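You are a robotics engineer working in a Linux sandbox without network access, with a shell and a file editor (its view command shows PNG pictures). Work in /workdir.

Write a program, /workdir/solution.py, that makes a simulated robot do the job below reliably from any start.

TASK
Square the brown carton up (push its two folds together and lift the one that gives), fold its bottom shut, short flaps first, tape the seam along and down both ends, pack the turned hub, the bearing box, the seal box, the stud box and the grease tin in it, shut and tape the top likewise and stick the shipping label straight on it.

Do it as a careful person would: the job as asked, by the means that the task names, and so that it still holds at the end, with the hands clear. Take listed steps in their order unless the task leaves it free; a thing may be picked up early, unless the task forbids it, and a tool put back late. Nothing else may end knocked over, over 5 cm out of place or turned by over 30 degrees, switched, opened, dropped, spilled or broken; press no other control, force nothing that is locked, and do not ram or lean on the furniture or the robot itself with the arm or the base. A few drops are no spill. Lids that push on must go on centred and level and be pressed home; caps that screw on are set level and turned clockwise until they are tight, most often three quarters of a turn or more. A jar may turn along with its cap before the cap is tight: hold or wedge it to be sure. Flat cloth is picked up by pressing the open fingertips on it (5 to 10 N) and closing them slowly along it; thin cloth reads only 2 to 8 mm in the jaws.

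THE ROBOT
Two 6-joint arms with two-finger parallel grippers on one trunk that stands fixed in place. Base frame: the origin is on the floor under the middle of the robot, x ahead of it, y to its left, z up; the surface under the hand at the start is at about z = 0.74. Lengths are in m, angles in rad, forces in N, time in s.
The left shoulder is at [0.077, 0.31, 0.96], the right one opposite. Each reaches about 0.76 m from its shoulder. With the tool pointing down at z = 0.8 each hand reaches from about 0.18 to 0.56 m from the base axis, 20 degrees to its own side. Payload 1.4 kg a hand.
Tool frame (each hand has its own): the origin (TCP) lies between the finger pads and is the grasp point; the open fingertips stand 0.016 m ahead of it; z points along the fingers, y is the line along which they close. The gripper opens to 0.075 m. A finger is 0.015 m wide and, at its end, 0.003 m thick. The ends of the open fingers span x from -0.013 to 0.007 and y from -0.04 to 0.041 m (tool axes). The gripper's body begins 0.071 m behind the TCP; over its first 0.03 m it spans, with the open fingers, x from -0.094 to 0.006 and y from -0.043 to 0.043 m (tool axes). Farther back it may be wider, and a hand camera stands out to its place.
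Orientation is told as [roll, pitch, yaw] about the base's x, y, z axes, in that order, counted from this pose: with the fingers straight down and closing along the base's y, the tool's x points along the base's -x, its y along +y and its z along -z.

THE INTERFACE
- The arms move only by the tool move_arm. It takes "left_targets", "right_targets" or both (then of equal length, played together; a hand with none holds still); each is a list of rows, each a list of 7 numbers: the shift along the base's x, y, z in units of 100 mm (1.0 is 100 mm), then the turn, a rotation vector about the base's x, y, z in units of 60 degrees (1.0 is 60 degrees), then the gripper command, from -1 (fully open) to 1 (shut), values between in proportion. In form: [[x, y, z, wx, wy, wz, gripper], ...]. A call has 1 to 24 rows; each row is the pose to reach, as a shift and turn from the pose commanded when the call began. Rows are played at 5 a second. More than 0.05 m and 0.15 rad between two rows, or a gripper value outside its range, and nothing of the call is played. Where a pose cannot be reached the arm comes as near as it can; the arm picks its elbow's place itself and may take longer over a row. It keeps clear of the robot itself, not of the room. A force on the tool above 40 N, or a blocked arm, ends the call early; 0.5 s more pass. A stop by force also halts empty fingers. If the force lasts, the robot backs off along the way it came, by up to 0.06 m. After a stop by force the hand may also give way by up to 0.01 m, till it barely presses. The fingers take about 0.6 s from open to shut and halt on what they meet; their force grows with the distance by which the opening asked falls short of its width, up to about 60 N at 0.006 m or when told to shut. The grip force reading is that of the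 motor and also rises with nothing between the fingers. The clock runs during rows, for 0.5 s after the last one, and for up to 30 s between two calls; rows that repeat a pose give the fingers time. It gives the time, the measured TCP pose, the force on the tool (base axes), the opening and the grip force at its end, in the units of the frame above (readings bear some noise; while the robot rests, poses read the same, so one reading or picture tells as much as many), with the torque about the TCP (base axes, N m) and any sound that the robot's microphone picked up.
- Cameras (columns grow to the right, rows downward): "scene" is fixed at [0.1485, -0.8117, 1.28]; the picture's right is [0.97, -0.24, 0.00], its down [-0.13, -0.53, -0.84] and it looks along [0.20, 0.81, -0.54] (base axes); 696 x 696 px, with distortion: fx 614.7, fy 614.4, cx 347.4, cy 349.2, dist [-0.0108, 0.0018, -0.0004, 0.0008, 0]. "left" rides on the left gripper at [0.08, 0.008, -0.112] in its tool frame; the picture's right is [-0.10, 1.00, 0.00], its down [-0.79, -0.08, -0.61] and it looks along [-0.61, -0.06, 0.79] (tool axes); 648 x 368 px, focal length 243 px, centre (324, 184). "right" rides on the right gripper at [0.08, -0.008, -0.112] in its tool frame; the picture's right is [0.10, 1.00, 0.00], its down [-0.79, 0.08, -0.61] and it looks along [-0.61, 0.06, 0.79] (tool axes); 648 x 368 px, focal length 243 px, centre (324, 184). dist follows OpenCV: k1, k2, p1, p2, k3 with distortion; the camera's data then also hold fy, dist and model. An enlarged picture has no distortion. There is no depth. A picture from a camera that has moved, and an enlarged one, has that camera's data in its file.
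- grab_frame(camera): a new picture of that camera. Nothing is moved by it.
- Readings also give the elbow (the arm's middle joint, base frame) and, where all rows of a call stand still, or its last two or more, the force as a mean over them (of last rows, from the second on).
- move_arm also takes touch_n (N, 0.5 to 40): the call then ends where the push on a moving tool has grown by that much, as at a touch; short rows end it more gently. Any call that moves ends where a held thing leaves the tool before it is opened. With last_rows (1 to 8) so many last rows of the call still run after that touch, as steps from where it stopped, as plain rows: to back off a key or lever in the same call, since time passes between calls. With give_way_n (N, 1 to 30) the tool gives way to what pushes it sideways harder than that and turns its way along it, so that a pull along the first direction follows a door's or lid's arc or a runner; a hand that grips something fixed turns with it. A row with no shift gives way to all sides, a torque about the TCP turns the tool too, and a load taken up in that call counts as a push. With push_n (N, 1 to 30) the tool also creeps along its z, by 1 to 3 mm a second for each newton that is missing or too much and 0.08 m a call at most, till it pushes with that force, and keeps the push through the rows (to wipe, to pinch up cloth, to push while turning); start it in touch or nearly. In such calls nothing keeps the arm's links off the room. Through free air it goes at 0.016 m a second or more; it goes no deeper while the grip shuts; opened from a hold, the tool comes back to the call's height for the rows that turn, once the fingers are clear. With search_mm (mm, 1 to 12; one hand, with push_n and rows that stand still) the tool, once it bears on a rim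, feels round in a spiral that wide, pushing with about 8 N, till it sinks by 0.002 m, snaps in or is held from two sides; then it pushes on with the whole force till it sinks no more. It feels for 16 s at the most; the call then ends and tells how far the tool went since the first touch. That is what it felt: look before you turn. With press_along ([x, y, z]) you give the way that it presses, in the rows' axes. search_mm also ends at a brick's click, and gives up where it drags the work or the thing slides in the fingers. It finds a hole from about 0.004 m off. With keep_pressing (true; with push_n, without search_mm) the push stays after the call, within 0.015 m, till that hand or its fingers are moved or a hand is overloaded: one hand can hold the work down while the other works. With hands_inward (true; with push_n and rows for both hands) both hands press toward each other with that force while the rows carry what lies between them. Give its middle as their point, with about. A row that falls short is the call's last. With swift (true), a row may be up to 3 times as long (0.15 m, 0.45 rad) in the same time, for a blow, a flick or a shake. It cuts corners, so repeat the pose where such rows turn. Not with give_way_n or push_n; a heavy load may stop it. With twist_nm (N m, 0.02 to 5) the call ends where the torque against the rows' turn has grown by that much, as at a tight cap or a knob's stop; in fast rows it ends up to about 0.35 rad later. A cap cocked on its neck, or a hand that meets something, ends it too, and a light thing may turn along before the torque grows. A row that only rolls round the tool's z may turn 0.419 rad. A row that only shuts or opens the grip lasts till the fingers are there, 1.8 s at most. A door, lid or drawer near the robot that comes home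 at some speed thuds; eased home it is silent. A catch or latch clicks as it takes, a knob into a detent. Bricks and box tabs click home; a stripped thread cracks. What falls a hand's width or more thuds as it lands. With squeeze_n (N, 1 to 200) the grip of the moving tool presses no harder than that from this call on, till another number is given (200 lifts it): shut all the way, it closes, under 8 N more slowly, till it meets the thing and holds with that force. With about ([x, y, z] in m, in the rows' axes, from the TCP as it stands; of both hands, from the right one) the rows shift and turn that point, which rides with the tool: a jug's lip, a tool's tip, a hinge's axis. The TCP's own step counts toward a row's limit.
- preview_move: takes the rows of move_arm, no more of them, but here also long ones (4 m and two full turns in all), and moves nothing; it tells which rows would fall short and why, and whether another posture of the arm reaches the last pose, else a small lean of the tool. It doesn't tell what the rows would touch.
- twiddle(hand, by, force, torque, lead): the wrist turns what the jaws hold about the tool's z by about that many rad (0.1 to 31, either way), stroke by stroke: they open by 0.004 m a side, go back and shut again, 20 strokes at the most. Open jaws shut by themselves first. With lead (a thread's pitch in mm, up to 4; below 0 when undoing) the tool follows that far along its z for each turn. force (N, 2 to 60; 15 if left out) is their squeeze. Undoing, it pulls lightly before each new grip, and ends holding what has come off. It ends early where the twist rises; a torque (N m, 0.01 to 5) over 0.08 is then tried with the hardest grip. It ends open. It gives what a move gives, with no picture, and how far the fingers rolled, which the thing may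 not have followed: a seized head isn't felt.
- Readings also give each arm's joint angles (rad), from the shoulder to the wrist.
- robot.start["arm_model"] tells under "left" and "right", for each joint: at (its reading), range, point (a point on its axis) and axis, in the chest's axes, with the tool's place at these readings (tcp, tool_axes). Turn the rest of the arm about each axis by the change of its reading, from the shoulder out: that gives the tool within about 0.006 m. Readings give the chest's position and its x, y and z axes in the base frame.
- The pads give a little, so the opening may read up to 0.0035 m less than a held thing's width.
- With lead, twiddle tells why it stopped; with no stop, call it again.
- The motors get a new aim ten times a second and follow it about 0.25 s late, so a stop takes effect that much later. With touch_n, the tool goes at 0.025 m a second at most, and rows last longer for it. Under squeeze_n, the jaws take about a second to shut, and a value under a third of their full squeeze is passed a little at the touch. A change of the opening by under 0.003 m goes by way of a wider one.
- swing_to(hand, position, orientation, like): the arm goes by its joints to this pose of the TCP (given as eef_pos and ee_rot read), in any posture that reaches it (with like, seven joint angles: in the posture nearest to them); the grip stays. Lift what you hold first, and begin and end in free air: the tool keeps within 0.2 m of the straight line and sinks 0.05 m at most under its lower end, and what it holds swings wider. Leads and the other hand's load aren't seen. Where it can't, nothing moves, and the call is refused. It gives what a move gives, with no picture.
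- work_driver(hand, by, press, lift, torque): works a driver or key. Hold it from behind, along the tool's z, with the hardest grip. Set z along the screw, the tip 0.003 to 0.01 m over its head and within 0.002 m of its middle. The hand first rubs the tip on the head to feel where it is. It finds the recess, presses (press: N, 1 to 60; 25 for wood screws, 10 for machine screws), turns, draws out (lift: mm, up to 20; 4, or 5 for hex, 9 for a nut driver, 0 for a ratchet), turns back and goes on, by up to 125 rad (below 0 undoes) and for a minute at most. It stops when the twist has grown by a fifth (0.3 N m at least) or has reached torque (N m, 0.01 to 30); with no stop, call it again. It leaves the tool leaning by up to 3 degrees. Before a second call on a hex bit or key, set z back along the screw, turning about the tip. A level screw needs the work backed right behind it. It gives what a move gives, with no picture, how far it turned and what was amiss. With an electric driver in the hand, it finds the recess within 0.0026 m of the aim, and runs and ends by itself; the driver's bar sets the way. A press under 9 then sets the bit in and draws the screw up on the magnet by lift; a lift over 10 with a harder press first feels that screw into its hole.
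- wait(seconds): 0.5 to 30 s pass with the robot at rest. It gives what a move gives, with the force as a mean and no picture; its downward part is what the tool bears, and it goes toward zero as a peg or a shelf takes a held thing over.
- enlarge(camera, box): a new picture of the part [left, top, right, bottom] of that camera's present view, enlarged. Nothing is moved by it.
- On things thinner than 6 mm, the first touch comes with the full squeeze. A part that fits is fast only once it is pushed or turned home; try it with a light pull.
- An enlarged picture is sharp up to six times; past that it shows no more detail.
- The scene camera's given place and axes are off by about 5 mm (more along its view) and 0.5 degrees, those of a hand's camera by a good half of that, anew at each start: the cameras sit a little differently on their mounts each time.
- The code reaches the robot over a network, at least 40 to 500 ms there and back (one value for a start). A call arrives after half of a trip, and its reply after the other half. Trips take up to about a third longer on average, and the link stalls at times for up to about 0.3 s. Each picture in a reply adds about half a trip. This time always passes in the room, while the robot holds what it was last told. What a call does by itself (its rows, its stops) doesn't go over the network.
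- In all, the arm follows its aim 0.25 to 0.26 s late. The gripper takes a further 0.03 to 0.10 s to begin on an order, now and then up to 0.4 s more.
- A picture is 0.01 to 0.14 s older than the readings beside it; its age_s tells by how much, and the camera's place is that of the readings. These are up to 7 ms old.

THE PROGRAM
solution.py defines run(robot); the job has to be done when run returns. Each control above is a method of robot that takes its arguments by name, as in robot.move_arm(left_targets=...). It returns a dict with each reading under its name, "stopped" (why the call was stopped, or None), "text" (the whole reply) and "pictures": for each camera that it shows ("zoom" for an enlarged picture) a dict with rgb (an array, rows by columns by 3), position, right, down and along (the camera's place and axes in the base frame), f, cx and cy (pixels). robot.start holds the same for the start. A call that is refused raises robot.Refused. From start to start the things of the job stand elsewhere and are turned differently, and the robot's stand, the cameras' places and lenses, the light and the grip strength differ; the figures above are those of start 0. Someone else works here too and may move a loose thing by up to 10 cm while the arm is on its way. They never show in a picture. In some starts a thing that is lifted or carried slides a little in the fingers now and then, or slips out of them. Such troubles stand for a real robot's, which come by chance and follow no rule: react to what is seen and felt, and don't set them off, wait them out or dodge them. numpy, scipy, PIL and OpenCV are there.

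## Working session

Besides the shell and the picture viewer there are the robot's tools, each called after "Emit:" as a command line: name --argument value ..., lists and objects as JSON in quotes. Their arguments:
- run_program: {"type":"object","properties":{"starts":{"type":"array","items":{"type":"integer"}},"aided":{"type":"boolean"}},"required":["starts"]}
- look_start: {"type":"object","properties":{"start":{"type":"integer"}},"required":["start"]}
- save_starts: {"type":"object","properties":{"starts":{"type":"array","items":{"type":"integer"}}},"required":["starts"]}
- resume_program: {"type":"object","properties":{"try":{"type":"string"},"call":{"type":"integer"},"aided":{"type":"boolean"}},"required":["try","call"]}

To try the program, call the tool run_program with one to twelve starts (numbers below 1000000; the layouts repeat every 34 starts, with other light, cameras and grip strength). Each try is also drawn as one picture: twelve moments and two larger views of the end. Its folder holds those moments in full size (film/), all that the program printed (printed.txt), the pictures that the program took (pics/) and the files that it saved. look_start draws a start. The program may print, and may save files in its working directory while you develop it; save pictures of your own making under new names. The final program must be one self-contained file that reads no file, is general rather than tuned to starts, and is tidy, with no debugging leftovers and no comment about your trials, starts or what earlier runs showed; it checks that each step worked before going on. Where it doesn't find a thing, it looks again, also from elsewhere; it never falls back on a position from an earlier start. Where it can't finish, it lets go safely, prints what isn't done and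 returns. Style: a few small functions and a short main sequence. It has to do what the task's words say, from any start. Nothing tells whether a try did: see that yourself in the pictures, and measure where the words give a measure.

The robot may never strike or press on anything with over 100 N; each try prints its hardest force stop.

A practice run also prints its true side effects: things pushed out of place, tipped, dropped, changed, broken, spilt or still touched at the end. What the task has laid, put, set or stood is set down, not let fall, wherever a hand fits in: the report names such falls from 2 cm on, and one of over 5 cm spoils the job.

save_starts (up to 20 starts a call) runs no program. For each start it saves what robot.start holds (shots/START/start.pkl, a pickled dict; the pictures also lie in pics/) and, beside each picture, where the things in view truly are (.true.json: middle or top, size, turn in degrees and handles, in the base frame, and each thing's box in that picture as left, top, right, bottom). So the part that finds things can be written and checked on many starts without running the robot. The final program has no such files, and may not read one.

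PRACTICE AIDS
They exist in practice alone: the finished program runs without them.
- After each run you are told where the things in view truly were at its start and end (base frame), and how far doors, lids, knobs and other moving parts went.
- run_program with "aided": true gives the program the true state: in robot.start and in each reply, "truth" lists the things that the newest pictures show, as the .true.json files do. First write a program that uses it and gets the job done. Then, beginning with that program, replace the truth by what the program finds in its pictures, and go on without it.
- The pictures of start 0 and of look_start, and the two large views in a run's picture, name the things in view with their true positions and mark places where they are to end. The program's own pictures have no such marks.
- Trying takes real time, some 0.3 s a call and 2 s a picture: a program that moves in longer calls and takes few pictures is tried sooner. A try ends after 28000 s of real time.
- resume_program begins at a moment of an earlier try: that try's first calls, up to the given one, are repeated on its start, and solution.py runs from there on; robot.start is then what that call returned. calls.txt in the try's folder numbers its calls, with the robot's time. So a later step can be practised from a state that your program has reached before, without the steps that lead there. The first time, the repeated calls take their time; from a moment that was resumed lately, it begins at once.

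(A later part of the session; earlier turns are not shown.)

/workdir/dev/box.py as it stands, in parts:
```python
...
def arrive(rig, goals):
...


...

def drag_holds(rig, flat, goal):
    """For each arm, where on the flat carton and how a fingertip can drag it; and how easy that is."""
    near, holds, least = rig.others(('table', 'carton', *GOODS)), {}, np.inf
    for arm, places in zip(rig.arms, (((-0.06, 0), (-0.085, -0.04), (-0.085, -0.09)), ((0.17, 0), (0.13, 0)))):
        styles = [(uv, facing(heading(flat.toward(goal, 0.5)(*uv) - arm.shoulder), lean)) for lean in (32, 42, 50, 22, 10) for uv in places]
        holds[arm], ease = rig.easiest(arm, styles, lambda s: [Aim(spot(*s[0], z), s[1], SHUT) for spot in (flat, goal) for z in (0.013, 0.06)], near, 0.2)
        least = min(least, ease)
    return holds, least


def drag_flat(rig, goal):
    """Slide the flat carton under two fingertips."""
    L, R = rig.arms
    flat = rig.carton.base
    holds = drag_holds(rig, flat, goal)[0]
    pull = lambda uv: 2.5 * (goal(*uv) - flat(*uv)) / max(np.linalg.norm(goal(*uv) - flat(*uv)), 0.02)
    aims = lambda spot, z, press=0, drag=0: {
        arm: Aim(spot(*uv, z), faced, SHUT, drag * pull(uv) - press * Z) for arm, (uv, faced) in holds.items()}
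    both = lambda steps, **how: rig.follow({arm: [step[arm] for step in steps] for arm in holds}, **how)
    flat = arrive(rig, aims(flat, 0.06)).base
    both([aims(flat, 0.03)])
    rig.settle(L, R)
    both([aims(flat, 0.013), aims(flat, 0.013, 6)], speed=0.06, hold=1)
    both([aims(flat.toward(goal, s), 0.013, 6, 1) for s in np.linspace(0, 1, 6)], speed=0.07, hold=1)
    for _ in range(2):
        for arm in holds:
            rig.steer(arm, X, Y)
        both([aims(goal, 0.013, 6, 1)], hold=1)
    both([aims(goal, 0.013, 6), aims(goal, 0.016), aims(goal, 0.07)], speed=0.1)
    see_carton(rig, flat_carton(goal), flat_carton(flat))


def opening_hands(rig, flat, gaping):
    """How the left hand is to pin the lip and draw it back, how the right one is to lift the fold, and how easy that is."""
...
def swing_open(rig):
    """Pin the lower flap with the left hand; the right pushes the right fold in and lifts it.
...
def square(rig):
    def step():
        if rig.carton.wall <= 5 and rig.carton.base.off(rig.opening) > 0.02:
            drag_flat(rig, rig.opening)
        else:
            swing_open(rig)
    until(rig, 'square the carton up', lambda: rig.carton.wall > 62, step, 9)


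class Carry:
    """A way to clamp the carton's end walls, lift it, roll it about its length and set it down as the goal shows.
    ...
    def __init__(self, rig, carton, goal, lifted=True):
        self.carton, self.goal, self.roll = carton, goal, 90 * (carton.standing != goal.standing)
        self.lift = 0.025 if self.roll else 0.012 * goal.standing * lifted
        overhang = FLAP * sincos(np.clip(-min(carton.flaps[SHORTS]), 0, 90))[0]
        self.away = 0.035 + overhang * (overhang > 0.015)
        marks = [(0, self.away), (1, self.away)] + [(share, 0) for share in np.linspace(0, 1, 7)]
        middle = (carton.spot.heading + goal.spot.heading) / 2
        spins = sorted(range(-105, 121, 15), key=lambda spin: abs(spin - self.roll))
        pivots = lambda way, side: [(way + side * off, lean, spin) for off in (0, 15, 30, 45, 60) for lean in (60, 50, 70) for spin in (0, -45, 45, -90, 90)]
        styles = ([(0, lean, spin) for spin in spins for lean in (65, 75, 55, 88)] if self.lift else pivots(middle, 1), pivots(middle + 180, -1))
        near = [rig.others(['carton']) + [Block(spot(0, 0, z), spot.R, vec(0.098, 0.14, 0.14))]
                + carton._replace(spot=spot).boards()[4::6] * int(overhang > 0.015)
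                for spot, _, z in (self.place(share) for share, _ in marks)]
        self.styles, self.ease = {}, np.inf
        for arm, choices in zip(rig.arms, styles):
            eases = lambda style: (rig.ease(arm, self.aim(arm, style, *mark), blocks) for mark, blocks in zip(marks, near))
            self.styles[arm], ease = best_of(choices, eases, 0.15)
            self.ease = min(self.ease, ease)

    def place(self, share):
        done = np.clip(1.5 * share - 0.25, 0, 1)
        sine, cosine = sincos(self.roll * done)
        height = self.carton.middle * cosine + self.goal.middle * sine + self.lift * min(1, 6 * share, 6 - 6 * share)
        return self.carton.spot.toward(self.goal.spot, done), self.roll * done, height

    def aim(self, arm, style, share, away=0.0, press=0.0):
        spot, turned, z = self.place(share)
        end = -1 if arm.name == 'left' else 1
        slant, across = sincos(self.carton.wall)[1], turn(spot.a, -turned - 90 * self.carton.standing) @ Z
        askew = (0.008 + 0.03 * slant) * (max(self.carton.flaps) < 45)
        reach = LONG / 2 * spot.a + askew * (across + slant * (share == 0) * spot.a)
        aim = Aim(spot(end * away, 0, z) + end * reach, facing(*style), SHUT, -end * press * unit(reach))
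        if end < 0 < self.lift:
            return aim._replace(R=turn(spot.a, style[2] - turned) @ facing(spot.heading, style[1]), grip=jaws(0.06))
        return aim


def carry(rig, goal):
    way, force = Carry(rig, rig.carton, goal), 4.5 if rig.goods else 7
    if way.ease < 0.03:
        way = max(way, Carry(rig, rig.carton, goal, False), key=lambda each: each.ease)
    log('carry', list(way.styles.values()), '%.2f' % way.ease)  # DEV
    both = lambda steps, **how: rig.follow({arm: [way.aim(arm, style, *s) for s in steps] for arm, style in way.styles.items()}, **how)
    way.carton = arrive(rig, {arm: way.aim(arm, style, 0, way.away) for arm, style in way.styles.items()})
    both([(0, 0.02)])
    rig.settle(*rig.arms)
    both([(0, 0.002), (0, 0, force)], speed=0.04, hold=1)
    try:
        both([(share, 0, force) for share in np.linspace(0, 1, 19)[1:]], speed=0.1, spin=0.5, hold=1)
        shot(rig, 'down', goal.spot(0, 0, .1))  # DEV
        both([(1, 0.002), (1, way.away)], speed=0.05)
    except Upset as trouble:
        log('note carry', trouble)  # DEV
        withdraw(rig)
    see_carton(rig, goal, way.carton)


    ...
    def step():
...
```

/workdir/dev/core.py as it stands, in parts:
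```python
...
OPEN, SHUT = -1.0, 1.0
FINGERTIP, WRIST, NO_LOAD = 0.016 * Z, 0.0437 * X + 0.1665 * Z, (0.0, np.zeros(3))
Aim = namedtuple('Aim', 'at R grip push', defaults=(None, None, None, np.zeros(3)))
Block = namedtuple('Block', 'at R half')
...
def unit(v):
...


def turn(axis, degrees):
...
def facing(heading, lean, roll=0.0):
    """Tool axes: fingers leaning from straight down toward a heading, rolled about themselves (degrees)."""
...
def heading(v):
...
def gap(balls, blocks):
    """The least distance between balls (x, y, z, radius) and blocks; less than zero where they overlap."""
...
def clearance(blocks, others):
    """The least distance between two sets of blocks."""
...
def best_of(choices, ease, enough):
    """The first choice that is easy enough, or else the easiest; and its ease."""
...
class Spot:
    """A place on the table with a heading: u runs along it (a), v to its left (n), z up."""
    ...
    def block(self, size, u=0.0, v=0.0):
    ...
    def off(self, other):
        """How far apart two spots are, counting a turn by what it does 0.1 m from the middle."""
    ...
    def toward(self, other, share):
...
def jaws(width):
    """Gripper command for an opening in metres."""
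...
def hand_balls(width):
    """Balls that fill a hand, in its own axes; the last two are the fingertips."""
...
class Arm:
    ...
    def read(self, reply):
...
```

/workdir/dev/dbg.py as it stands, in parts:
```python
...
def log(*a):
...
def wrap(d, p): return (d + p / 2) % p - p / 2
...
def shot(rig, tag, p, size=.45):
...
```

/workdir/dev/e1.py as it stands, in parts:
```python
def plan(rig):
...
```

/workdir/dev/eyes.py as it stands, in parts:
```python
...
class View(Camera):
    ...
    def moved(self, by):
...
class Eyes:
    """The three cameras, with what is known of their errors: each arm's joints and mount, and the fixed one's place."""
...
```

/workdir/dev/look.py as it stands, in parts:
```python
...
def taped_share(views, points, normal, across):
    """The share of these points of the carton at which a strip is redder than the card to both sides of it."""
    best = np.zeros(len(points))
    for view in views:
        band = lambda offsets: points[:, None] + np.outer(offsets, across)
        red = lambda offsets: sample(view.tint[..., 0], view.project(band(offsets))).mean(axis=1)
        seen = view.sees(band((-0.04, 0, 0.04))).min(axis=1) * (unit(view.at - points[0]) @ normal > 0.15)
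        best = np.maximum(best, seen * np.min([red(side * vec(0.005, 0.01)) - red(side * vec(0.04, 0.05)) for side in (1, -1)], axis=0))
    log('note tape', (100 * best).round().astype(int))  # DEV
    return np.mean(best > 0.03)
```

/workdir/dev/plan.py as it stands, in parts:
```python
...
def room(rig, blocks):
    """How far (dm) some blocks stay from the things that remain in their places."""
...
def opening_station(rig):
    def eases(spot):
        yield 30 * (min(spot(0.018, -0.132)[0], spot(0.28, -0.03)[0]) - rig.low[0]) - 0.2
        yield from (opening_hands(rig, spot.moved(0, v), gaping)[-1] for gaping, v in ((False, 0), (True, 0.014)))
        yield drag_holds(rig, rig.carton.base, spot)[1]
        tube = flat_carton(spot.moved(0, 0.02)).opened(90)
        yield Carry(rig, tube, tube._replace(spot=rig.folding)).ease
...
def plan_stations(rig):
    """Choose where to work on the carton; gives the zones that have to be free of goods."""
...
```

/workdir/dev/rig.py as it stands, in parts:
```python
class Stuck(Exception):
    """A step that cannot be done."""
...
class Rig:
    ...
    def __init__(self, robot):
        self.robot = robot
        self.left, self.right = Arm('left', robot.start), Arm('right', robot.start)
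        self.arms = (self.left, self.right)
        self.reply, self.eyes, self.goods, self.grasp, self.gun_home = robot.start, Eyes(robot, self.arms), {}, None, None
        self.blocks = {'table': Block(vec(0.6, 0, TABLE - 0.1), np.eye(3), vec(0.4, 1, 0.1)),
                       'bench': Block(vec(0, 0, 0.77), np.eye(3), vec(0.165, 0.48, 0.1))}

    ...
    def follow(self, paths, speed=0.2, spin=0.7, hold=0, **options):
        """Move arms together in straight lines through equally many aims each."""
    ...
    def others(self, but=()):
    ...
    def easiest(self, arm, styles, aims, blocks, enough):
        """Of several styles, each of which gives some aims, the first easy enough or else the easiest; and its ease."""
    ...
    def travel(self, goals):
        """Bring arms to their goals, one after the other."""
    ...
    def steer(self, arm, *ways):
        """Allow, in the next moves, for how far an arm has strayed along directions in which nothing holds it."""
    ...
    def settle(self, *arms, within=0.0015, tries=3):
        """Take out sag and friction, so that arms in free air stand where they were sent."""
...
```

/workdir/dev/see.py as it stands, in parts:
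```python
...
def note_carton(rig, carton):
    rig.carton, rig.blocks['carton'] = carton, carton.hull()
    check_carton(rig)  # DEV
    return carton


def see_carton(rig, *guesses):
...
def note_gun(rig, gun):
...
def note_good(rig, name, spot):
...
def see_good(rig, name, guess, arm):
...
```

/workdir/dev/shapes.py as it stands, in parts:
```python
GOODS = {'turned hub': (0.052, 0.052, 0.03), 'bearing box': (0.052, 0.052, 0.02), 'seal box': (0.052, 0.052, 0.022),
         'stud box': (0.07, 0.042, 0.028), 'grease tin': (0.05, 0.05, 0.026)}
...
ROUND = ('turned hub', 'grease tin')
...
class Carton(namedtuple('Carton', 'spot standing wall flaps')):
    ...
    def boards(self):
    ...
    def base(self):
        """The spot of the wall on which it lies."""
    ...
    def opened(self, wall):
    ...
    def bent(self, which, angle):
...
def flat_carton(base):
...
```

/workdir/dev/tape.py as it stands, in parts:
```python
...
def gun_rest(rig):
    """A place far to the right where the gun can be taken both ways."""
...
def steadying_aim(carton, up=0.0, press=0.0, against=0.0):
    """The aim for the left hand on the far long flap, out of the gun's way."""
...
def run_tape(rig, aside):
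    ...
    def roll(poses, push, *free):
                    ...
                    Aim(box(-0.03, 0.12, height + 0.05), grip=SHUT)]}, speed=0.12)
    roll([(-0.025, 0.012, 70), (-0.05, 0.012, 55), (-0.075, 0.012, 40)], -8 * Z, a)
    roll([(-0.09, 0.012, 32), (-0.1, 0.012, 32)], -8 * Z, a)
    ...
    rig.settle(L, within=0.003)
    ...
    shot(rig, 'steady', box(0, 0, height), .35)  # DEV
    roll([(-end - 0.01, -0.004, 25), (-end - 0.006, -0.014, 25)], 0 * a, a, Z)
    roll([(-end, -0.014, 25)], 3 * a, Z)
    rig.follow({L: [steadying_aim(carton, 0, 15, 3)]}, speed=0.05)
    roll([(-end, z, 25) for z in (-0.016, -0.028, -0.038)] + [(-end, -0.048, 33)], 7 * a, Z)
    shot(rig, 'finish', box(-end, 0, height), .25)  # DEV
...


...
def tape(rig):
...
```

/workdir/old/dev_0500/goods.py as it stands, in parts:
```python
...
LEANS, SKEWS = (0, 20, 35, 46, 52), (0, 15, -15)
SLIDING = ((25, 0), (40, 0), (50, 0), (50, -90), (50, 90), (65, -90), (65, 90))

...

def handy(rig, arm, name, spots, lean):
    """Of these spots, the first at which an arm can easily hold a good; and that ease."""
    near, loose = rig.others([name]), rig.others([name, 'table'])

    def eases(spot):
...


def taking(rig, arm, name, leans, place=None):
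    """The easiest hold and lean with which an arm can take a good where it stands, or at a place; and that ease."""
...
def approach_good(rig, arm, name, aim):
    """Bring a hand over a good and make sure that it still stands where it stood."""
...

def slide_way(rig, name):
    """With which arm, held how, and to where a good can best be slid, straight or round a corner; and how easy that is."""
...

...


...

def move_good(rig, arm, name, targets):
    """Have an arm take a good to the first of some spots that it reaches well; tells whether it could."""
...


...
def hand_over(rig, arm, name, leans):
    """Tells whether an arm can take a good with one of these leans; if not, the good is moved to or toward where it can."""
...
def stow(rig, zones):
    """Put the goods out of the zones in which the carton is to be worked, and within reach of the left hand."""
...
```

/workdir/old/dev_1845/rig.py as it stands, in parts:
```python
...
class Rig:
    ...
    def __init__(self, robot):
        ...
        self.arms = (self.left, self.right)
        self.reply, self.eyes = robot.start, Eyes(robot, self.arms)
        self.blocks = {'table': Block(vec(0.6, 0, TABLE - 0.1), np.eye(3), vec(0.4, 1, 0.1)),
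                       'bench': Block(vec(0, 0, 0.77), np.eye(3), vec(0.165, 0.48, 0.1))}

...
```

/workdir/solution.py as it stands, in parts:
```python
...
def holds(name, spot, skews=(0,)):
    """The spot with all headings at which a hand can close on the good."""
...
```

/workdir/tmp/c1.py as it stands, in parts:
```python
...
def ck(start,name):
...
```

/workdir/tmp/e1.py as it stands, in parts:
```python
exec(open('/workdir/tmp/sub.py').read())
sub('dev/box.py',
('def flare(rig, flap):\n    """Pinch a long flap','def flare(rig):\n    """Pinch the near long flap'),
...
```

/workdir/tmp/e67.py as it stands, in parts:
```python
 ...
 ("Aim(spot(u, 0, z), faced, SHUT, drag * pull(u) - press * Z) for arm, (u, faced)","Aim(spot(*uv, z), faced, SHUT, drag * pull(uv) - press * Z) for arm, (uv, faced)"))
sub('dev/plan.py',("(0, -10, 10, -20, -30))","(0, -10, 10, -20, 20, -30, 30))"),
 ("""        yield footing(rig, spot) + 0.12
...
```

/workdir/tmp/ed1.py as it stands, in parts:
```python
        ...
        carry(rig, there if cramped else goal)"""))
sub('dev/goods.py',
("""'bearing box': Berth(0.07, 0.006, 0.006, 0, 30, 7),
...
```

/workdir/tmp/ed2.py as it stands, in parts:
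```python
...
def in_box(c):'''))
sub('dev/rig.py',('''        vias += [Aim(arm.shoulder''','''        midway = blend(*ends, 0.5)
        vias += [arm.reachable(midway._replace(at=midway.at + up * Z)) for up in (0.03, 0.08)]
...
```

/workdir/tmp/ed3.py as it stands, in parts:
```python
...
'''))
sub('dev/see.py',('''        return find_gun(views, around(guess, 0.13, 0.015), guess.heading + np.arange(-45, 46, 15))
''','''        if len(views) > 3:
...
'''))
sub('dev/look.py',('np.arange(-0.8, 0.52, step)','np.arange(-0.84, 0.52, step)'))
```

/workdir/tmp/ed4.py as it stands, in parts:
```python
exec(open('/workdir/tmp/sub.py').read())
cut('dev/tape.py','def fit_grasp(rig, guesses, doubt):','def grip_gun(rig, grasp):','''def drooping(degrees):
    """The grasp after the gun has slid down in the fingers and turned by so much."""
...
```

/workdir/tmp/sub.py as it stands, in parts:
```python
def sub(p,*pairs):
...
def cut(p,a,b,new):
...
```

```bash
cd /workdir; cp -r dev old/dev_0545; python3 - <<'E'
exec(open('/workdir/tmp/sub.py').read())
sub('dev/box.py',
("""def drag_holds(rig, flat, goal):""",
"""def drag_aim(flat, goal, share, style, z=0.013, press=0.0, pull=0.0):
    \"\"\"The aim for a fingertip on the flat carton, that share of its way to a goal.\"\"\"
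    uv, faced = style
    way = goal(*uv) - flat(*uv)
    return Aim(flat.toward(goal, share)(*uv, z), faced, SHUT, pull * way / max(np.linalg.norm(way), 0.02) - press * Z)


def drag_holds(rig, flat, goal):"""),
("""        holds[arm], ease = rig.easiest(arm, styles, lambda s: [Aim(spot(*s[0], z), s[1], SHUT) for spot in (flat, goal) for z in (0.013, 0.06)], near, 0.2)
""",
"""        aims = lambda style: [drag_aim(flat, goal, share, style, *pose) for share in (1, 0) for pose in ((0.013, 6, 2.5), (0.06,))]
        holds[arm], ease = rig.easiest(arm, styles, aims, near, 0.2)
"""))
cut('dev/box.py', """    pull = lambda uv: 2.5""", """    see_carton(rig, flat_carton(goal), flat_carton(flat))""",
"""    aims = lambda share, *pose: {arm: drag_aim(flat, goal, share, style, *pose) for arm, style in holds.items()}
    both = lambda steps, **how: rig.follow({arm: [aims(*step)[arm] for step in steps] for arm in holds}, **how)
    flat = arrive(rig, aims(0, 0.06)).base
    both([(0, 0.03)])
    rig.settle(L, R)
    both([(0, 0.013), (0, 0.013, 6)], speed=0.06, hold=1)
    both([(share, 0.013, 6, 2.5) for share in np.linspace(0, 1, 6)], speed=0.07, hold=1)
    for _ in range(2):
        for arm in holds:
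            rig.steer(arm, X, Y)
        both([(1, 0.013, 6, 2.5)], hold=1)
    both([(1, 0.013, 6), (1, 0.016), (1, 0.07)], speed=0.1)
""")
sub('dev/box.py',
("""    def step():
        if rig.carton.wall <= 5 and rig.carton.base.off(rig.opening) > 0.02:
            drag_flat(rig, rig.opening)
        else:
            swing_open(rig)
""","""    def step():
        if rig.carton.wall <= 5 and rig.carton.base.off(rig.opening) > slack[-1]:
            slack.append(slack[-1] + 0.008)
            drag_flat(rig, rig.opening)
        else:
            swing_open(rig)
    slack = [0.02]
"""),
("""        marks = [(0, self.away), (1, self.away)]""",
"""        self.bow, self.ease = best_of((0, 0.02, 0.04, 0.06), lambda bow: (room(rig, [self.hull(share, bow)]) for share in (0.5, 0.35, 0.65)), 0.15)
        marks = [(0, self.away), (1, self.away)]"""),
("""for spot, _, z in (self.place(share) for share, _ in marks)]
        self.styles, self.ease = {}, np.inf""","""for spot, _, z in (self.place(share, self.bow) for share, _ in marks)]
        self.styles = {}"""),
("""    def place(self, share):
        done""","""    def place(self, share, bow):
        \"\"\"Spot, roll and height of the carton on a way that bows toward the robot, round what stands behind it.\"\"\"
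        done"""),
("""        return self.carton.spot.toward(self.goal.spot, done), self.roll * done, height
""","""        spot = self.carton.spot.toward(self.goal.spot, done)
        return Spot(spot.at - bow * np.sin(np.pi * done) * X, spot.heading), self.roll * done, height

    def hull(self, share, bow):
        spot, turned, z = self.place(share, bow)
        hull, R = self.carton._replace(spot=spot).hull(), turn(spot.a, -turned)
        return Block(spot(0, 0, z) + R @ (hull.at - spot(0, 0, self.carton.middle)), R @ hull.R, hull.half)
"""),
("""        spot, turned, z = self.place(share)
        end =""","""        spot, turned, z = self.place(share, self.bow)
        end ="""),
("""list(way.styles.values()), '%.2f' % way.ease)""","""list(way.styles.values()), '%.2f' % way.ease, 'bow', way.bow)"""))
sub('dev/plan.py',("yield drag_holds(rig, rig.carton.base, spot)[1]\n","yield drag_holds(rig, rig.carton.base, spot)[1] - 0.05\n"))
sub('dev/tape.py',("""(-end - 0.006, -0.014, 25)], 0 * a, a, Z)
    roll([(-end, -0.014, 25)], 3 * a, Z)
    rig.follow({L: [steadying_aim(carton, 0, 15, 3)]}, speed=0.05)
    roll([(-end, z, 25) for z in (-0.016, -0.028, -0.038)]""","""(-end - 0.006, -0.019, 25)], 0 * a, a, Z)
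    roll([(-end, -0.019, 25), (-end, -0.015, 25)], 3 * a, Z)
    rig.follow({L: [steadying_aim(carton, 0, 15, 3)]}, speed=0.05)
    roll([(-end, -0.016, 25)], 5 * a, Z)
    roll([(-end, z, 25) for z in (-0.02, -0.029, -0.038)]"""))
sub('dev/look.py',("best > 0.03","best > 0.065"))
E
grep -h '^note tape' runs/072*/trace.txt runs/068*/trace.txt | awk '{m=999; for(i=3;i<=NF;i++){v=$i; gsub(/[\[\]]/,"",v); if(v!="" && v+0<m) m=v+0}; print m}' | sort -n | uniq -c | tr '\n' ';'; cat tmp/sub.py; (time OMP_NUM_THREADS=1 python3 tmp/p2.py) > tmp/p2_new.txt 2>&1 &
```

```text
     29 0;      1 4;      3 12;      3 13;      1 14;      4 15;      6 16;     10 17;      9 18;      3 19;      6 20;      7 21;     31 22;      3 23;      2 24;def sub(p,*pairs):
    s=open(p).read()
    for a,b in pairs:
        assert s.count(a)==1,(p,a,s.count(a))
        s=s.replace(a,b)
    open(p,'w').write(s)
def cut(p,a,b,new):
    s=open(p).read(); i=s.index(a); j=s.index(b,i) if b else len(s); open(p,'w').write(s[:i]+new+s[j:])
```

```bash
cd /workdir; grep -h '^note tape' runs/072*/trace.txt runs/068*/trace.txt | grep -E '[\[ ]0[] ]' | sort | uniq -c | sort -rn | head -8; grep -h '^note tape' runs/072*/trace.txt | grep -v '\[' | sort | uniq -c; cat dev/eyes.py | sed -n 1,130p
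```

```text
      3 note tape [0 0 0]
      2 note tape [0 0 0 0 0 0 0 0 0 0]
      1 note tape [24 10  0]
      1 note tape [0 0 1]
      1 note tape the seam right hand out of reach, approached as far as the arm can
      1 note tape the seam stopped in row 20 (right hand): the held thing left the tool; the commanded pose is now the measured one
      1 note tape the seam stopped in row 4 (right hand): the arm was blocked; the commanded pose is now the measured one
      5 note tape the seam the long flaps do not go down
TABLE_TINT = vec(-0.185, 0.225)
Fit = namedtuple('Fit', 'numbers spread quality errors moves')
CAMERA_DOUBT = np.r_[np.tile([0.012, 0.015, 0.02, 0.04, 0.03, 0.05] + [0.003] * 3 + [0.0015] * 3 + [0.004] * 3, 2), [0.006] * 3, [0.009] * 3]
CUBE = np.array([(x, y, z) for x in (-1, 1) for y in (-1, 1) for z in (-1, 1)], float)
BALL = np.array([v / np.linalg.norm(v) for v in np.mgrid[-1:2, -1:2, -1:2].reshape(3, -1).T if v.any()])
FINGER = np.array([(0.008, -0.002, 0.019), (-0.012, -0.002, 0.019), (0.008, 0.005, 0.019), (0.008, -0.002, -0.07),
                   (0.008, 0.028, -0.05), (-0.075, -0.002, -0.065), (-0.075, 0.03, -0.065)])
PALM = Block(vec(-0.044, 0, -0.085), np.eye(3), vec(0.052, 0.056, 0.018))


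def ramp(value, low, high):
    return np.clip((value - low) / (high - low), 0, 1)


def cuboid(block):
    return block.at + (CUBE * block.half) @ block.R.T


def drum(spot, radius, low, high, u=0.0, v=0.0):
    """The corners of an upright cylinder."""
    return np.array([spot(u + radius * c, v + radius * s, z) for s, c in map(sincos, range(0, 360, 20)) for z in (low, high)])


def log_colours(camera):
    """Each pixel's brightness, and its red and blue against its green."""
    logs = np.log(cv2.GaussianBlur(camera.rgb.astype(np.float32), (0, 0), 0.6) + 4)
    return np.dstack([logs.mean(axis=2), logs[..., ::2] - logs[..., 1:2]])


def colour_cast(camera):
    """How far a camera's brightness and colours are off, judged by the bluer parts of the table."""
    pixels = camera.project(np.mgrid[0.36:0.56:0.01, -0.8:0.3:0.01, TABLE:1].reshape(3, -1).T).astype(int)
    columns, rows = pixels[((pixels > 0) & (pixels < camera.rgb.shape[1::-1])).all(axis=1)].T
    colours = log_colours(camera)[rows, columns]
    return np.median(colours[np.argsort(colours @ (0, 1, -1))[:len(colours) // 2]], axis=0) - (0, *TABLE_TINT)


class View(Camera):
    """A picture sorted by colour, with the part that the robot leaves open and the ways its camera may be off."""

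    def __init__(self, picture, cast, pivot, basis, doubt):
        super().__init__(picture)
        self.pivot, self.basis, self.doubt = pivot, basis, np.repeat(doubt, 3)
        colours = log_colours(self) - np.float32(cast)
        bluish = (np.abs(colours[..., 1:] - TABLE_TINT) < 0.11).all(axis=2) & (colours[..., 0] > -0.8)
        if bluish.mean() > 0.02:
            colours -= np.median(colours[bluish], axis=0) - (0, *TABLE_TINT)
        self.light, self.tint, self.maps = colours[..., 0], colours[..., 1:], {}
        self.open = np.pad(np.ones_like(self.light)[3:-3, 3:-3], 3)

    def hide(self, points):
        """Leave out what lies behind the hull of these points."""
        points = points[(points - self.at) @ self.R[:, 2] > 0.02]
        if len(points) > 2:
            cv2.fillConvexPoly(self.open, cv2.convexHull(self.project(points).astype(np.int32)), 0)

    def share(self, colour):
        """How surely each pixel has this colour."""
        if colour not in self.maps:
            self.maps[colour] = COLOURS[colour](*np.moveaxis(self.tint, 2, 0), self.light).astype(np.float32)
        return self.maps[colour]

    def sees(self, points):
        return sample(self.open, self.project(points)) * ((points - self.at) @ self.R[:, 2] > 0.03)

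    def moved(self, by):
        view, R = copy(self), Rot.from_rotvec(by[3:]).as_matrix()
        view.at, view.R, view.pivot = self.pivot + R @ (self.at - self.pivot) + by[:3], R @ self.R, self.pivot + by[:3]
        return view


def hued(hue, spread, strength):
    def share(red, blue, light):
        off = np.abs((np.degrees(np.arctan2(blue, red)) - hue + 180) % 360 - 180)
        return ramp(off, spread + 6, spread - 6) * ramp(np.hypot(red, blue), 0.6 * strength, 1.4 * strength)
    return share


def table_like(red, blue, light):
    return ramp(np.hypot(red - 1.1 * TABLE_TINT[0], blue - 1.1 * TABLE_TINT[1]), 0.24, 0.12)


COLOURS = {'brown': hued(-52, 22, 0.18), 'red': hued(-5, 20, 0.45), 'yellow': hued(-80, 10, 0.5),
           'green': hued(-145, 25, 0.3), 'blue': hued(130, 20, 0.58), 'table': table_like,
           'thing': lambda *pixel: 1 - table_like(*pixel),
           'white': lambda red, blue, light: ramp(np.hypot(red, blue), 0.22, 0.12) * ramp(light, 0.15, 0.5),
           'grey': lambda red, blue, light: ramp(np.hypot(red, blue), 0.2, 0.1) * ramp(light, -0.7, -0.4),
           'dark': lambda red, blue, light: ramp(light, -0.05, -0.4)}


def first_hits(eye, rays, hulls):
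    """Which hull each ray meets first (-1 for none), and how far along it."""
    depths = np.full((len(hulls) + 1, len(rays)), 1e3)
    for k, hull in enumerate(hulls):
        slope = rays @ hull.equations[:, :3].T + 1e-12
        depth = -(hull.equations @ np.r_[eye, 1]) / slope
        enter, leave = np.where(slope < 0, depth, 0).max(axis=1), np.where(slope > 0, depth, 1e3).min(axis=1)
        depths[k + 1] = np.where(np.maximum(enter, 0) < leave, enter, 2e3)
    return depths.argmin(axis=0) - 1, depths.min(axis=0)


def contour(view, solids, hulls, spacing=0.006):
    """Points on the visible outlines of solids: as mixes of all corners, with pixel, normal and what lies to each side."""
    corners = np.vstack([points for points, _ in solids])
    rows, first = [], 0
    for k, hull in enumerate(hulls):
        front = hull.equations @ np.r_[view.at, 1] > 0
        for face, side in zip(*np.nonzero(front[:, None] & ~front[hull.neighbors])):
            i, j = np.delete(hull.simplices[face], side) + first
            if np.cross(corners[i] - view.at, corners[j] - view.at) @ (hull.points.mean(axis=0) - view.at) < 0:
                i, j = j, i
            count = int(np.linalg.norm(corners[i] - corners[j]) / spacing + 0.3)
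            rows += [(k, i, j, (step + 0.5) / count) for step in range(count)]
        first += len(hull.points)
    own, i, j, part = np.reshape(rows, (-1, 4)).T
    mix = np.eye(len(corners))[i.astype(int)] * (1 - part[:, None]) + np.eye(len(corners))[j.astype(int)] * part[:, None]
    points = mix @ corners
    pixel = view.project(points)
    along = view.project(points + 0.01 * (corners[j.astype(int)] - corners[i.astype(int)])) - pixel
    normal = along[:, ::-1] * (1, -1) / (np.linalg.norm(along, axis=1, keepdims=True) + 1e-9)
    seen = view.sees(points) > 0.5
    if not seen.any():
        return mix[seen], pixel[seen], normal[seen], own[seen], own[seen]
    mix, pixel, normal, own = mix[seen], pixel[seen], normal[seen], own[seen]
    inner, near = first_hits(view.at, view.rays(pixel - 0.05 * normal), hulls)
    outer, far = first_hits(view.at, view.rays(pixel + 2.5 * normal), hulls)
    colours = np.array([colour for _, colour in solids] + ['none'])
    seen = (inner == own) & (far > near + np.where(colours[inner] == colours[outer], 0.012, -0.001))
    return mix[seen], pixel[seen], normal[seen], inner[seen], outer[seen]
```

```bash
cd /workdir; python3 - <<'E'
exec(open('/workdir/tmp/sub.py').read())
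sub('dev/goods.py',("SLIDING = ((25, 0), (40, 0), (50, 0), (50, -90), (50, 90), (65, -90), (65, 90))","SLIDING = ((25, 0), (38, 0), (44, 0), (52, 0), (50, -90), (50, 90), (62, -90), (62, 90))"),
("""    near, loose = rig.others([name]), rig.others([name, 'table'])
""","""    near, loose = beside(rig, name), beside(rig, name, 'table')
"""),
("""def handy(rig, arm, name, spots, lean):""","""def beside(rig, *but):
    \"\"\"The known things, the carton as its single boards.\"\"\"
    return rig.others(('carton', *but)) + rig.boards


def handy(rig, arm, name, spots, lean):"""))
sub('dev/see.py',("""    rig.carton, rig.blocks['carton'] = carton, carton.hull()
""","""    rig.carton, rig.blocks['carton'], rig.boards = carton, carton.hull(), carton.boards()
"""))
cut('dev/goods.py',"def slide_way(rig, name):","def move_good(",
'''def sliding_aims(name, start, goal, faced):
    """The aims that slide a good: a steep fingertip drags it by its top, a flat one pushes it from behind."""
    way, steep = unit(goal.at - start.at), faced[2, 2] < -0.75
    balls, hold = hand_balls(0), GOODS[name][2] * Z if steep else 0.017 * Z
    balls[:, :3] = start.at + (balls[:, :3] - FINGERTIP) @ faced.T
    while not steep and gap(balls + np.r_[hold, 0], [start.block(GOODS[name])]) < 0.008:
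        hold = hold - 0.004 * way
    aim = lambda spot, by=0, press=0, pull=0: Aim(spot.at + hold + by, faced, SHUT, pull * way - steep * press * Z)
    return [aim(start, 0.04 * Z), aim(start, 0.012 * steep * Z), aim(start, 0, 5), aim(start, 0, 5, 2), aim(goal, 0.012 * way, 5, 2),
            aim(goal, 0, 5), aim(goal, 0.003 * Z), aim(goal, 0.06 * Z)]


def slide_way(rig, name):
    """With which arm, held how, and to where a good can best be slid, straight or round a corner; and how easy that is."""
    spot, near, loose = rig.goods[name], beside(rig, name), beside(rig, name, 'table')

    def eases(way):
        arm, faced, stops = way
        for start, goal in zip((spot, *stops), stops):
            yield 10 * min(*(goal.at[:2] - rig.low), *(rig.high - goal.at[:2])) - 0.3
            if goal not in free:
                free[goal] = clearance([start.toward(goal, share).block(GOODS[name]) for share in (0.5, 1)], loose)
            yield 10 * free[goal] + 0.04
            for aim in sliding_aims(name, start, goal, faced)[:5:2]:
                yield rig.ease(arm, aim, near)
                yield 10 * gap(np.r_[aim.at, 0.007][None], loose)
        if goal not in taken:
            taken[goal] = max(taking(rig, taker, name, LEANS, goal)[2] for taker in rig.arms)
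        yield taken[goal]
    shifted = lambda start, far, way: Spot(start.at + far * turn(Z, way) @ X, spot.heading)
    paths, free, taken = [(shifted(spot, far, way),) for far in (0.05, 0.08, 0.11) for way in range(90, 271, 30)], {}, {}
    paths += [(corner, shifted(corner, far, 180)) for aside in (0.06, 0.09, 0.12, 0.17, 0.22)
              for corner in (shifted(spot, aside, 90), shifted(spot, aside, -90)) for far in (0.08, 0.12)]
    ways = [(arm, facing(heading(spot.at - arm.shoulder) + off, *style), stops)
            for stops in paths for style in SLIDING for arm in rig.arms for off in (0, -25, 25)]
    failed = lambda way: any(np.abs(way[1] - faced).max() < 0.1 and at.off(spot) < 0.015 for faced, at in rig.slides)
    (arm, faced, stops), ease = best_of([way for way in ways if not failed(way)], eases, 0.07)
    return arm, faced, stops[0], ease


def slide_good(rig, name):
    """Slide a good that no hand can close on to a better place."""
    arm, faced, goal, ease = slide_way(rig, name)
    log('move slide', arm.name, name, goal.at, np.degrees(np.arccos(-faced[2, 2])).round(), round(ease, 2))  # DEV
    if ease < -0.06:
        raise Stuck(f'the {name} is out of reach')
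    spot = approach_good(rig, arm, name, Aim(rig.goods[name](0, 0, 0.07), faced, SHUT))
    rig.slides.append((faced, spot))
    aims = sliding_aims(name, spot, goal, faced)
    for aim in aims[:2]:
        rig.follow({arm: [aim]}, speed=0.1)
        rig.settle(arm, within=0.002)
    rig.follow({arm: aims[2:3]}, speed=0.05, hold=1)
    rig.follow({arm: aims[3:5]}, speed=0.05, hold=1)
    shot(rig, 'slid', goal.at, .25)  # DEV
    rig.follow({arm: aims[5:]}, speed=0.05)
    rig.travel({arm: Aim(goal(0, 0, 0.08))})
    see_good(rig, name, goal, arm)


''')
sub('dev/rig.py',("""        self.reply, self.eyes, self.goods, self.grasp, self.gun_home = robot.start, Eyes(robot, self.arms), {}, None, None
""","""        self.reply, self.eyes = robot.start, Eyes(robot, self.arms)
        self.goods, self.slides, self.grasp, self.gun_home = {}, [], None, None
"""))
E
cat > tmp/g6.py <<'E'
exec(open('/workdir/tmp/c1.py').read())
def sim(rig,fn):
    global take_good,set_down,slide_good,see_carton,log
    out=[]
    def take_good(rig,arm,name,spot,lean):
        rig.cur=name; out.append('%s%s%d%s'%(name[:2],arm.name[0].upper(),lean,'' if name in ROUND else 's%d'%wrap(spot.heading-rig.goods[name].heading,90)))
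    def set_down(rig,arm,place=None): note_good(rig,rig.cur,place); out[-1]+='>%d,%d'%tuple(place.at[:2]*100)
    def slide_good(rig,name):
        t=time.time(); arm,faced,goal,ease=slide_way(rig,name); out.append('%sSLIDE%s l%d y%.1f e%.2f>%d,%d (%.0fs)'%(name[:2],arm.name[0],np.degrees(np.arccos(-faced[2,2])),faced[2,1],ease,*goal.at[:2]*100,time.time()-t))
        if ease<-.06: raise Stuck(name)
        note_good(rig,name,goal)
    try: fn()
    except Stuck as e: out.append('STUCK %s'%e)
    print(' '.join(out))
rig=ck(276,'room'); note_carton(rig,rig.carton); print(rig.low,rig.high,rig.carton.base.at,rig.carton.base.heading,rig.goods['stud box'].at,rig.label.at)
rig.gun_rest=gun_rest(rig); note_gun(rig,rig.gun_rest); log=print; z=plan_stations(rig); log=lambda *a:None
sim(rig,lambda: stow(rig,z))
rig=ck(274,'pack'); note_carton(rig,rig.carton.bent([1,3],(-47,-34)))
for n in list(rig.goods):
    if n!='grease tin': del rig.goods[n], rig.blocks[n]
for at in ((.505,-.002),(.516,-.002),(.49,-.02),(.45,-.01),(.55,-.02),(.58,-.1),(.6,-.2)):
    note_good(rig,'grease tin',Spot(at,0)); print(at,rig.carton.spot.at,rig.carton.spot.heading,round(clearance([rig.blocks['grease tin']],rig.boards+[rig.blocks['feeder']]),3))
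    sim(rig,lambda: any(hand_over(rig,rig.right,'grease tin',(0,16)) for _ in range(6)))
E
OMP_NUM_THREADS=1 python3 tmp/g6.py; cat tmp/p2_new.txt
```

```text
[ 0.27 -0.95] [0.714 0.3  ] [ 0.478 -0.272  0.74 ] -85.60504796923207 [ 0.625 -0.266  0.74 ] [ 0.544 -0.053  0.74 ]
plan 0.45,-0.31,-120 e0.07 | 0.37,-0.21,-85 e0.06 | 0.40,-0.22,-50 e0.06 |
beL20s0>35,20 tuL20>41,12 stSLIDEr l25 y0.0 e-0.02>62,-37 (3s) stSLIDEr l25 y0.0 e-0.03>62,-15 (2s) stSLIDEr l25 y0.0 e-0.03>54,-15 (2s) stR46s0>37,-3 stL0s0>45,22
(0.505, -0.002) [ 0.504 -0.174  0.74 ] -75.60406972143832 0.028
grL52>43,4
(0.516, -0.002) [ 0.504 -0.174  0.74 ] -75.60406972143832 0.026
grL52>43,4
(0.49, -0.02) [ 0.504 -0.174  0.74 ] -75.60406972143832 0.015
grL52>43,4
(0.45, -0.01) [ 0.504 -0.174  0.74 ] -75.60406972143832 0.035
grL46>43,4
(0.55, -0.02) [ 0.504 -0.174  0.74 ] -75.60406972143832 0.006
grSLIDEl l61 y0.9 e-0.04>55,-10 (5s) grSLIDEr l38 y0.0 e-0.02>55,7 (5s) grL20>43,4
(0.58, -0.1) [ 0.504 -0.174  0.74 ] -75.60406972143832 -0.006
grSLIDEl l51 y0.0 e-0.11>57,12 (3s) STUCK grease tin
(0.6, -0.2) [ 0.504 -0.174  0.74 ] -75.60406972143832 -0.006
grSLIDEr l51 y0.0 e-0.12>60,-42 (3s) STUCK grease tin
0 .22 .41,-.17,-90 e.02 | .41,-.17,-85 e.06 | .38,-.20,-50 e.06 | 4s
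1 .22 .43,-.19,-110 e.07 | .41,-.17,-85 e.06 | .38,-.20,-50 e.06 | 2s
2 .37 .52,-.23,-110 e.03 | .50,-.17,-75 e-.03 | .47,-.20,-42 e-.01 | lab .49,-.14,-42 e.04 29s
3 .32 .47,-.17,-90 e.07 | .45,-.17,-75 e.05 | .46,-.16,-42 e.06 | 18s
4 .27 .41,-.31,-110 e.01 | .37,-.21,-85 e.06 | .40,-.22,-50 e.06 | 7s
5 .32 .47,-.17,-110 e.07 | .45,-.17,-75 e.05 | .46,-.18,-42 e.06 | 19s
6 .32 .47,-.27,-110 e.04 | .45,-.17,-75 e.05 | .46,-.18,-42 e.06 | 15s
7 .27 .43,-.17,-90 e.07 | .41,-.17,-85 e.06 | .40,-.22,-50 e.06 | 1s
8 .32 .47,-.23,-110 e.07 | .45,-.17,-75 e.05 | .46,-.18,-42 e.06 | 17s
9 .22 .43,-.23,-100 e.03 | .41,-.17,-75 e.06 | .38,-.20,-50 e.06 | 6s
10 .31 .46,-.21,-90 e.07 | .44,-.17,-75 e.05 | .45,-.18,-42 e.06 | 18s
11 .22 .43,-.17,-90 e.07 | .41,-.17,-85 e.06 | .38,-.20,-50 e.06 | 1s
12 .27 .41,-.17,-80 e.07 | .41,-.17,-85 e.06 | .40,-.22,-50 e.06 | 2s
13 .22 .43,-.17,-90 e.07 | .41,-.17,-85 e.06 | .38,-.20,-50 e.06 | 2s
14 .22 .43,-.17,-90 e.07 | .41,-.17,-85 e.06 | .38,-.20,-50 e.06 | 2s
15 .32 .47,-.17,-100 e.07 | .45,-.17,-75 e.05 | .46,-.18,-42 e.06 | 31s
16 .22 .43,-.17,-90 e.07 | .41,-.17,-85 e.06 | .38,-.20,-50 e.06 | 2s
17 .36 .51,-.19,-100 e.07 | .49,-.17,-75 e.01 | .48,-.16,-42 e-.00 | lab .50,-.10,-42 e.06 32s
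```

```bash
cd /workdir; python3 - <<'E'
exec(open('/workdir/tmp/sub.py').read())
sub('dev/goods.py',
("""    \"\"\"The aims that slide a good: a steep fingertip drags it by its top, a flat one pushes it from behind.\"\"\"
""","""    \"\"\"The aims that slide a good: a steep fingertip drags it by its top, two also turn it; a flat one pushes it from behind.\"\"\"
"""),
("""    aim = lambda spot, by=0, press=0, pull=0: Aim(spot.at + hold + by, faced, SHUT, pull * way - steep * press * Z)
""","""    grip = jaws(0.034 * (abs(goal.heading - start.heading) > 20))
    aim = lambda spot, by=0, press=0, pull=0: Aim(spot.at + hold + by, spot.R @ start.R.T @ faced, grip, pull * way - steep * press * Z)
"""),
("""    ways = [(arm, facing(heading(spot.at - arm.shoulder) + off, *style), stops)
            for stops in paths for style in SLIDING for arm in rig.arms for off in (0, -25, 25)]
""","""    ways = [(arm, facing(heading(spot.at - arm.shoulder) + off, *style), stops)
            for stops in paths for style in SLIDING for arm in rig.arms for off in (0, -25, 25)]
    turned = [shifted(spot, far, way).moved(degrees=by) for far in (0.02, 0.04) for way in range(0, 360, 45) for by in (50, -50, 70, -70)]
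    ways += [(arm, facing(heading(spot.at - arm.shoulder) - 0.5 * (goal.heading - spot.heading), *style), (goal,))
             for goal in turned * (name == 'stud box') for style in SLIDING[:2] for arm in rig.arms]
"""),
("for share in (0.5, 1)], loose)","for share in (0.35, 0.7, 1)], loose)"),
("out.append","out.append") if 0 else ("rig.slides.append((faced, spot))","rig.slides.append((faced, spot))"))
sub('tmp/g6.py',("e%.2f>%d,%d (%.0fs)'","e%.2f>%d,%d,%d (%.0fs)'"),("*goal.at[:2]*100,time","*goal.at[:2]*100,goal.heading,time"))
E
OMP_NUM_THREADS=1 python3 tmp/g6.py | head -4; cat tmp/p2_new.txt | tail -n +19
```

```text
[ 0.27 -0.95] [0.714 0.3  ] [ 0.478 -0.272  0.74 ] -85.60504796923207 [ 0.625 -0.266  0.74 ] [ 0.544 -0.053  0.74 ]
plan 0.45,-0.31,-120 e0.07 | 0.37,-0.21,-85 e0.06 | 0.40,-0.22,-50 e0.06 |
beL20s0>35,20 tuL20>41,12 stSLIDEr l38 y0.0 e0.07>64,-26,141 (2s) stR35s0>35,-3 stL0s0>45,22
(0.505, -0.002) [ 0.504 -0.174  0.74 ] -75.60406972143832 0.028
18 .32 .51,-.29,-120 e-.03 | .45,-.17,-75 e.05 | .46,-.18,-42 e.06 | 17s
19 .22 .43,-.21,-90 e.07 | .39,-.19,-85 e.06 | .38,-.20,-50 e.06 | 4s
20 .32 .47,-.25,-110 e.04 | .45,-.19,-75 e.05 | .46,-.18,-42 e.06 | 16s
21 .22 .41,-.27,-120 e.07 | .37,-.25,-75 e.06 | .38,-.20,-50 e.06 | 23s
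22 .32 .47,-.31,-110 e-.09 | .45,-.21,-75 e.04 | .46,-.18,-42 e.06 | 12s
23 .27 .43,-.19,-100 e.07 | .41,-.17,-85 e.06 | .40,-.22,-50 e.06 | 2s
24 .32 .51,-.31,-120 e-.03 | .45,-.23,-75 e.02 | .46,-.18,-42 e.06 | 22s
25 .27 .43,-.17,-90 e.07 | .41,-.17,-85 e.06 | .40,-.22,-50 e.06 | 1s
26 .27 .43,-.17,-90 e.07 | .41,-.17,-85 e.06 | .40,-.22,-50 e.06 | 1s
27 .27 .43,-.17,-80 e.07 | .41,-.17,-85 e.06 | .40,-.22,-50 e.06 | 2s
28 .32 .47,-.19,-90 e.07 | .45,-.17,-75 e.05 | .46,-.18,-42 e.06 | 34s
29 .27 .43,-.17,-90 e.07 | .41,-.17,-85 e.06 | .40,-.22,-50 e.06 | 2s
30 .27 .43,-.17,-90 e.07 | .41,-.17,-85 e.06 | .40,-.22,-50 e.06 | 2s
```

```bash
cd /workdir; cat > tmp/p5.py <<'E'
exec(open('/workdir/tmp/c1.py').read())
rig=ck(int(sys.argv[1]),'square'); note_carton(rig,rig.carton)
print(rig.low,rig.high,'flat',rig.carton.base.at,rig.carton.base.heading,'label',rig.label.at,rig.label.heading,'fold',rig.folding.at,rig.folding.heading)
for k in GOODS: rig.blocks.pop(k,None)
res=[]
for spot in [Spot((x,y),h) for x in np.arange(rig.low[0]+.13,rig.low[0]+.2,.02) for y in (-.23,-.27,-.31,-.35,-.39) for h in (-90,-100,-110,-120,-130)]:
    e=[30 * (min(spot(0.018, -0.132)[0], spot(0.28, -0.03)[0]) - rig.low[0]) - 0.2]
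    if e[0]<-.1: continue
    e+=[opening_hands(rig, spot.moved(0, v), gaping)[-1] for gaping, v in ((False, 0), (True, 0.014))]
    if min(e)<-.15: continue
    e+=[drag_holds(rig, rig.carton.base, spot)[1]-.05]
    tube = flat_carton(spot.moved(0, 0.02)).opened(90)
    c=Carry(rig, tube, tube._replace(spot=rig.folding)); e+=[c.ease]
    res.append((min(e),spot.at[:2],spot.heading,np.round(e,2),c.bow,[round(room(rig,[c.hull(s,c.bow)]),2) for s in (0,.35,.5,.65,1)]))
for r in sorted(res,key=lambda r:-r[0])[:8]: print(*r[1:])
E
OMP_NUM_THREADS=1 python3 tmp/p5.py 294 & OMP_NUM_THREADS=1 python3 tmp/p5.py 290 > tmp/o2.txt; wait; cat tmp/o2.txt; tail -n 7 tmp/p2_new.txt
```

```text
[ 0.318 -0.95 ] [0.766 0.3  ] flat [ 0.482 -0.302  0.74 ] -101.35484963443903 label [ 0.62  -0.091  0.74 ] 1.454820739578503 fold [ 0.448 -0.19   0.74 ] -75.0
[ 0.488 -0.31 ] -120.0 [-0.08 -0.09 -0.07  0.15  0.09] 0.04 [0.82, 0.58, 0.27, 0.19, 0.12]
[ 0.318 -0.95 ] [0.758 0.3  ] flat [ 0.448 -0.288  0.74 ] -90.47044209576907 label [ 0.624 -0.04   0.74 ] 0.3391273315874548 fold [ 0.448 -0.17   0.74 ] -75.0
[ 0.468 -0.27 ] -110.0 [0.39 0.08 0.04 0.15 0.15] 0.02 [0.96, 0.61, 0.32, 0.2, 0.24]
[ 0.488 -0.27 ] -110.0 [ 0.99  0.05 -0.    0.15  0.15] 0.02 [0.89, 0.58, 0.25, 0.15, 0.24]
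[ 0.508 -0.27 ] -120.0 [ 0.52  0.08 -0.05  0.15  0.09] 0.02 [0.72, 0.67, 0.32, 0.16, 0.24]
[ 0.468 -0.31 ] -110.0 [ 0.39 -0.05 -0.01  0.15  0.15] 0 [1.15, 0.87, 0.4, 0.2, 0.24]
[ 0.508 -0.31 ] -120.0 [ 0.52 -0.05  0.08  0.15  0.09] 0.02 [0.72, 0.95, 0.52, 0.27, 0.24]
[ 0.508 -0.27 ] -110.0 [ 1.59  0.02 -0.08  0.15  0.15] 0.04 [0.78, 0.58, 0.32, 0.24, 0.24]
[ 0.488 -0.27 ] -120.0 [-0.08  0.08  0.05  0.15  0.12] 0 [0.91, 0.67, 0.31, 0.16, 0.24]
[ 0.488 -0.31 ] -120.0 [-0.08  0.02  0.08  0.15  0.1 ] 0 [0.91, 0.94, 0.51, 0.19, 0.24]
27 .27 .43,-.17,-80 e.07 | .41,-.17,-85 e.06 | .40,-.22,-50 e.06 | 2s
28 .32 .47,-.19,-90 e.07 | .45,-.17,-75 e.05 | .46,-.18,-42 e.06 | 34s
29 .27 .43,-.17,-90 e.07 | .41,-.17,-85 e.06 | .40,-.22,-50 e.06 | 2s
30 .27 .43,-.17,-90 e.07 | .41,-.17,-85 e.06 | .40,-.22,-50 e.06 | 2s
31 .32 .47,-.17,-90 e.07 | .45,-.17,-75 e.05 | .46,-.18,-42 e.06 | 32s
32 .27 .43,-.23,-110 e.07 | .41,-.17,-85 e.06 | .40,-.22,-50 e.06 | 4s
33 .27 .43,-.17,-90 e.07 | .41,-.17,-85 e.06 | .40,-.22,-50 e.06 | 1s
```

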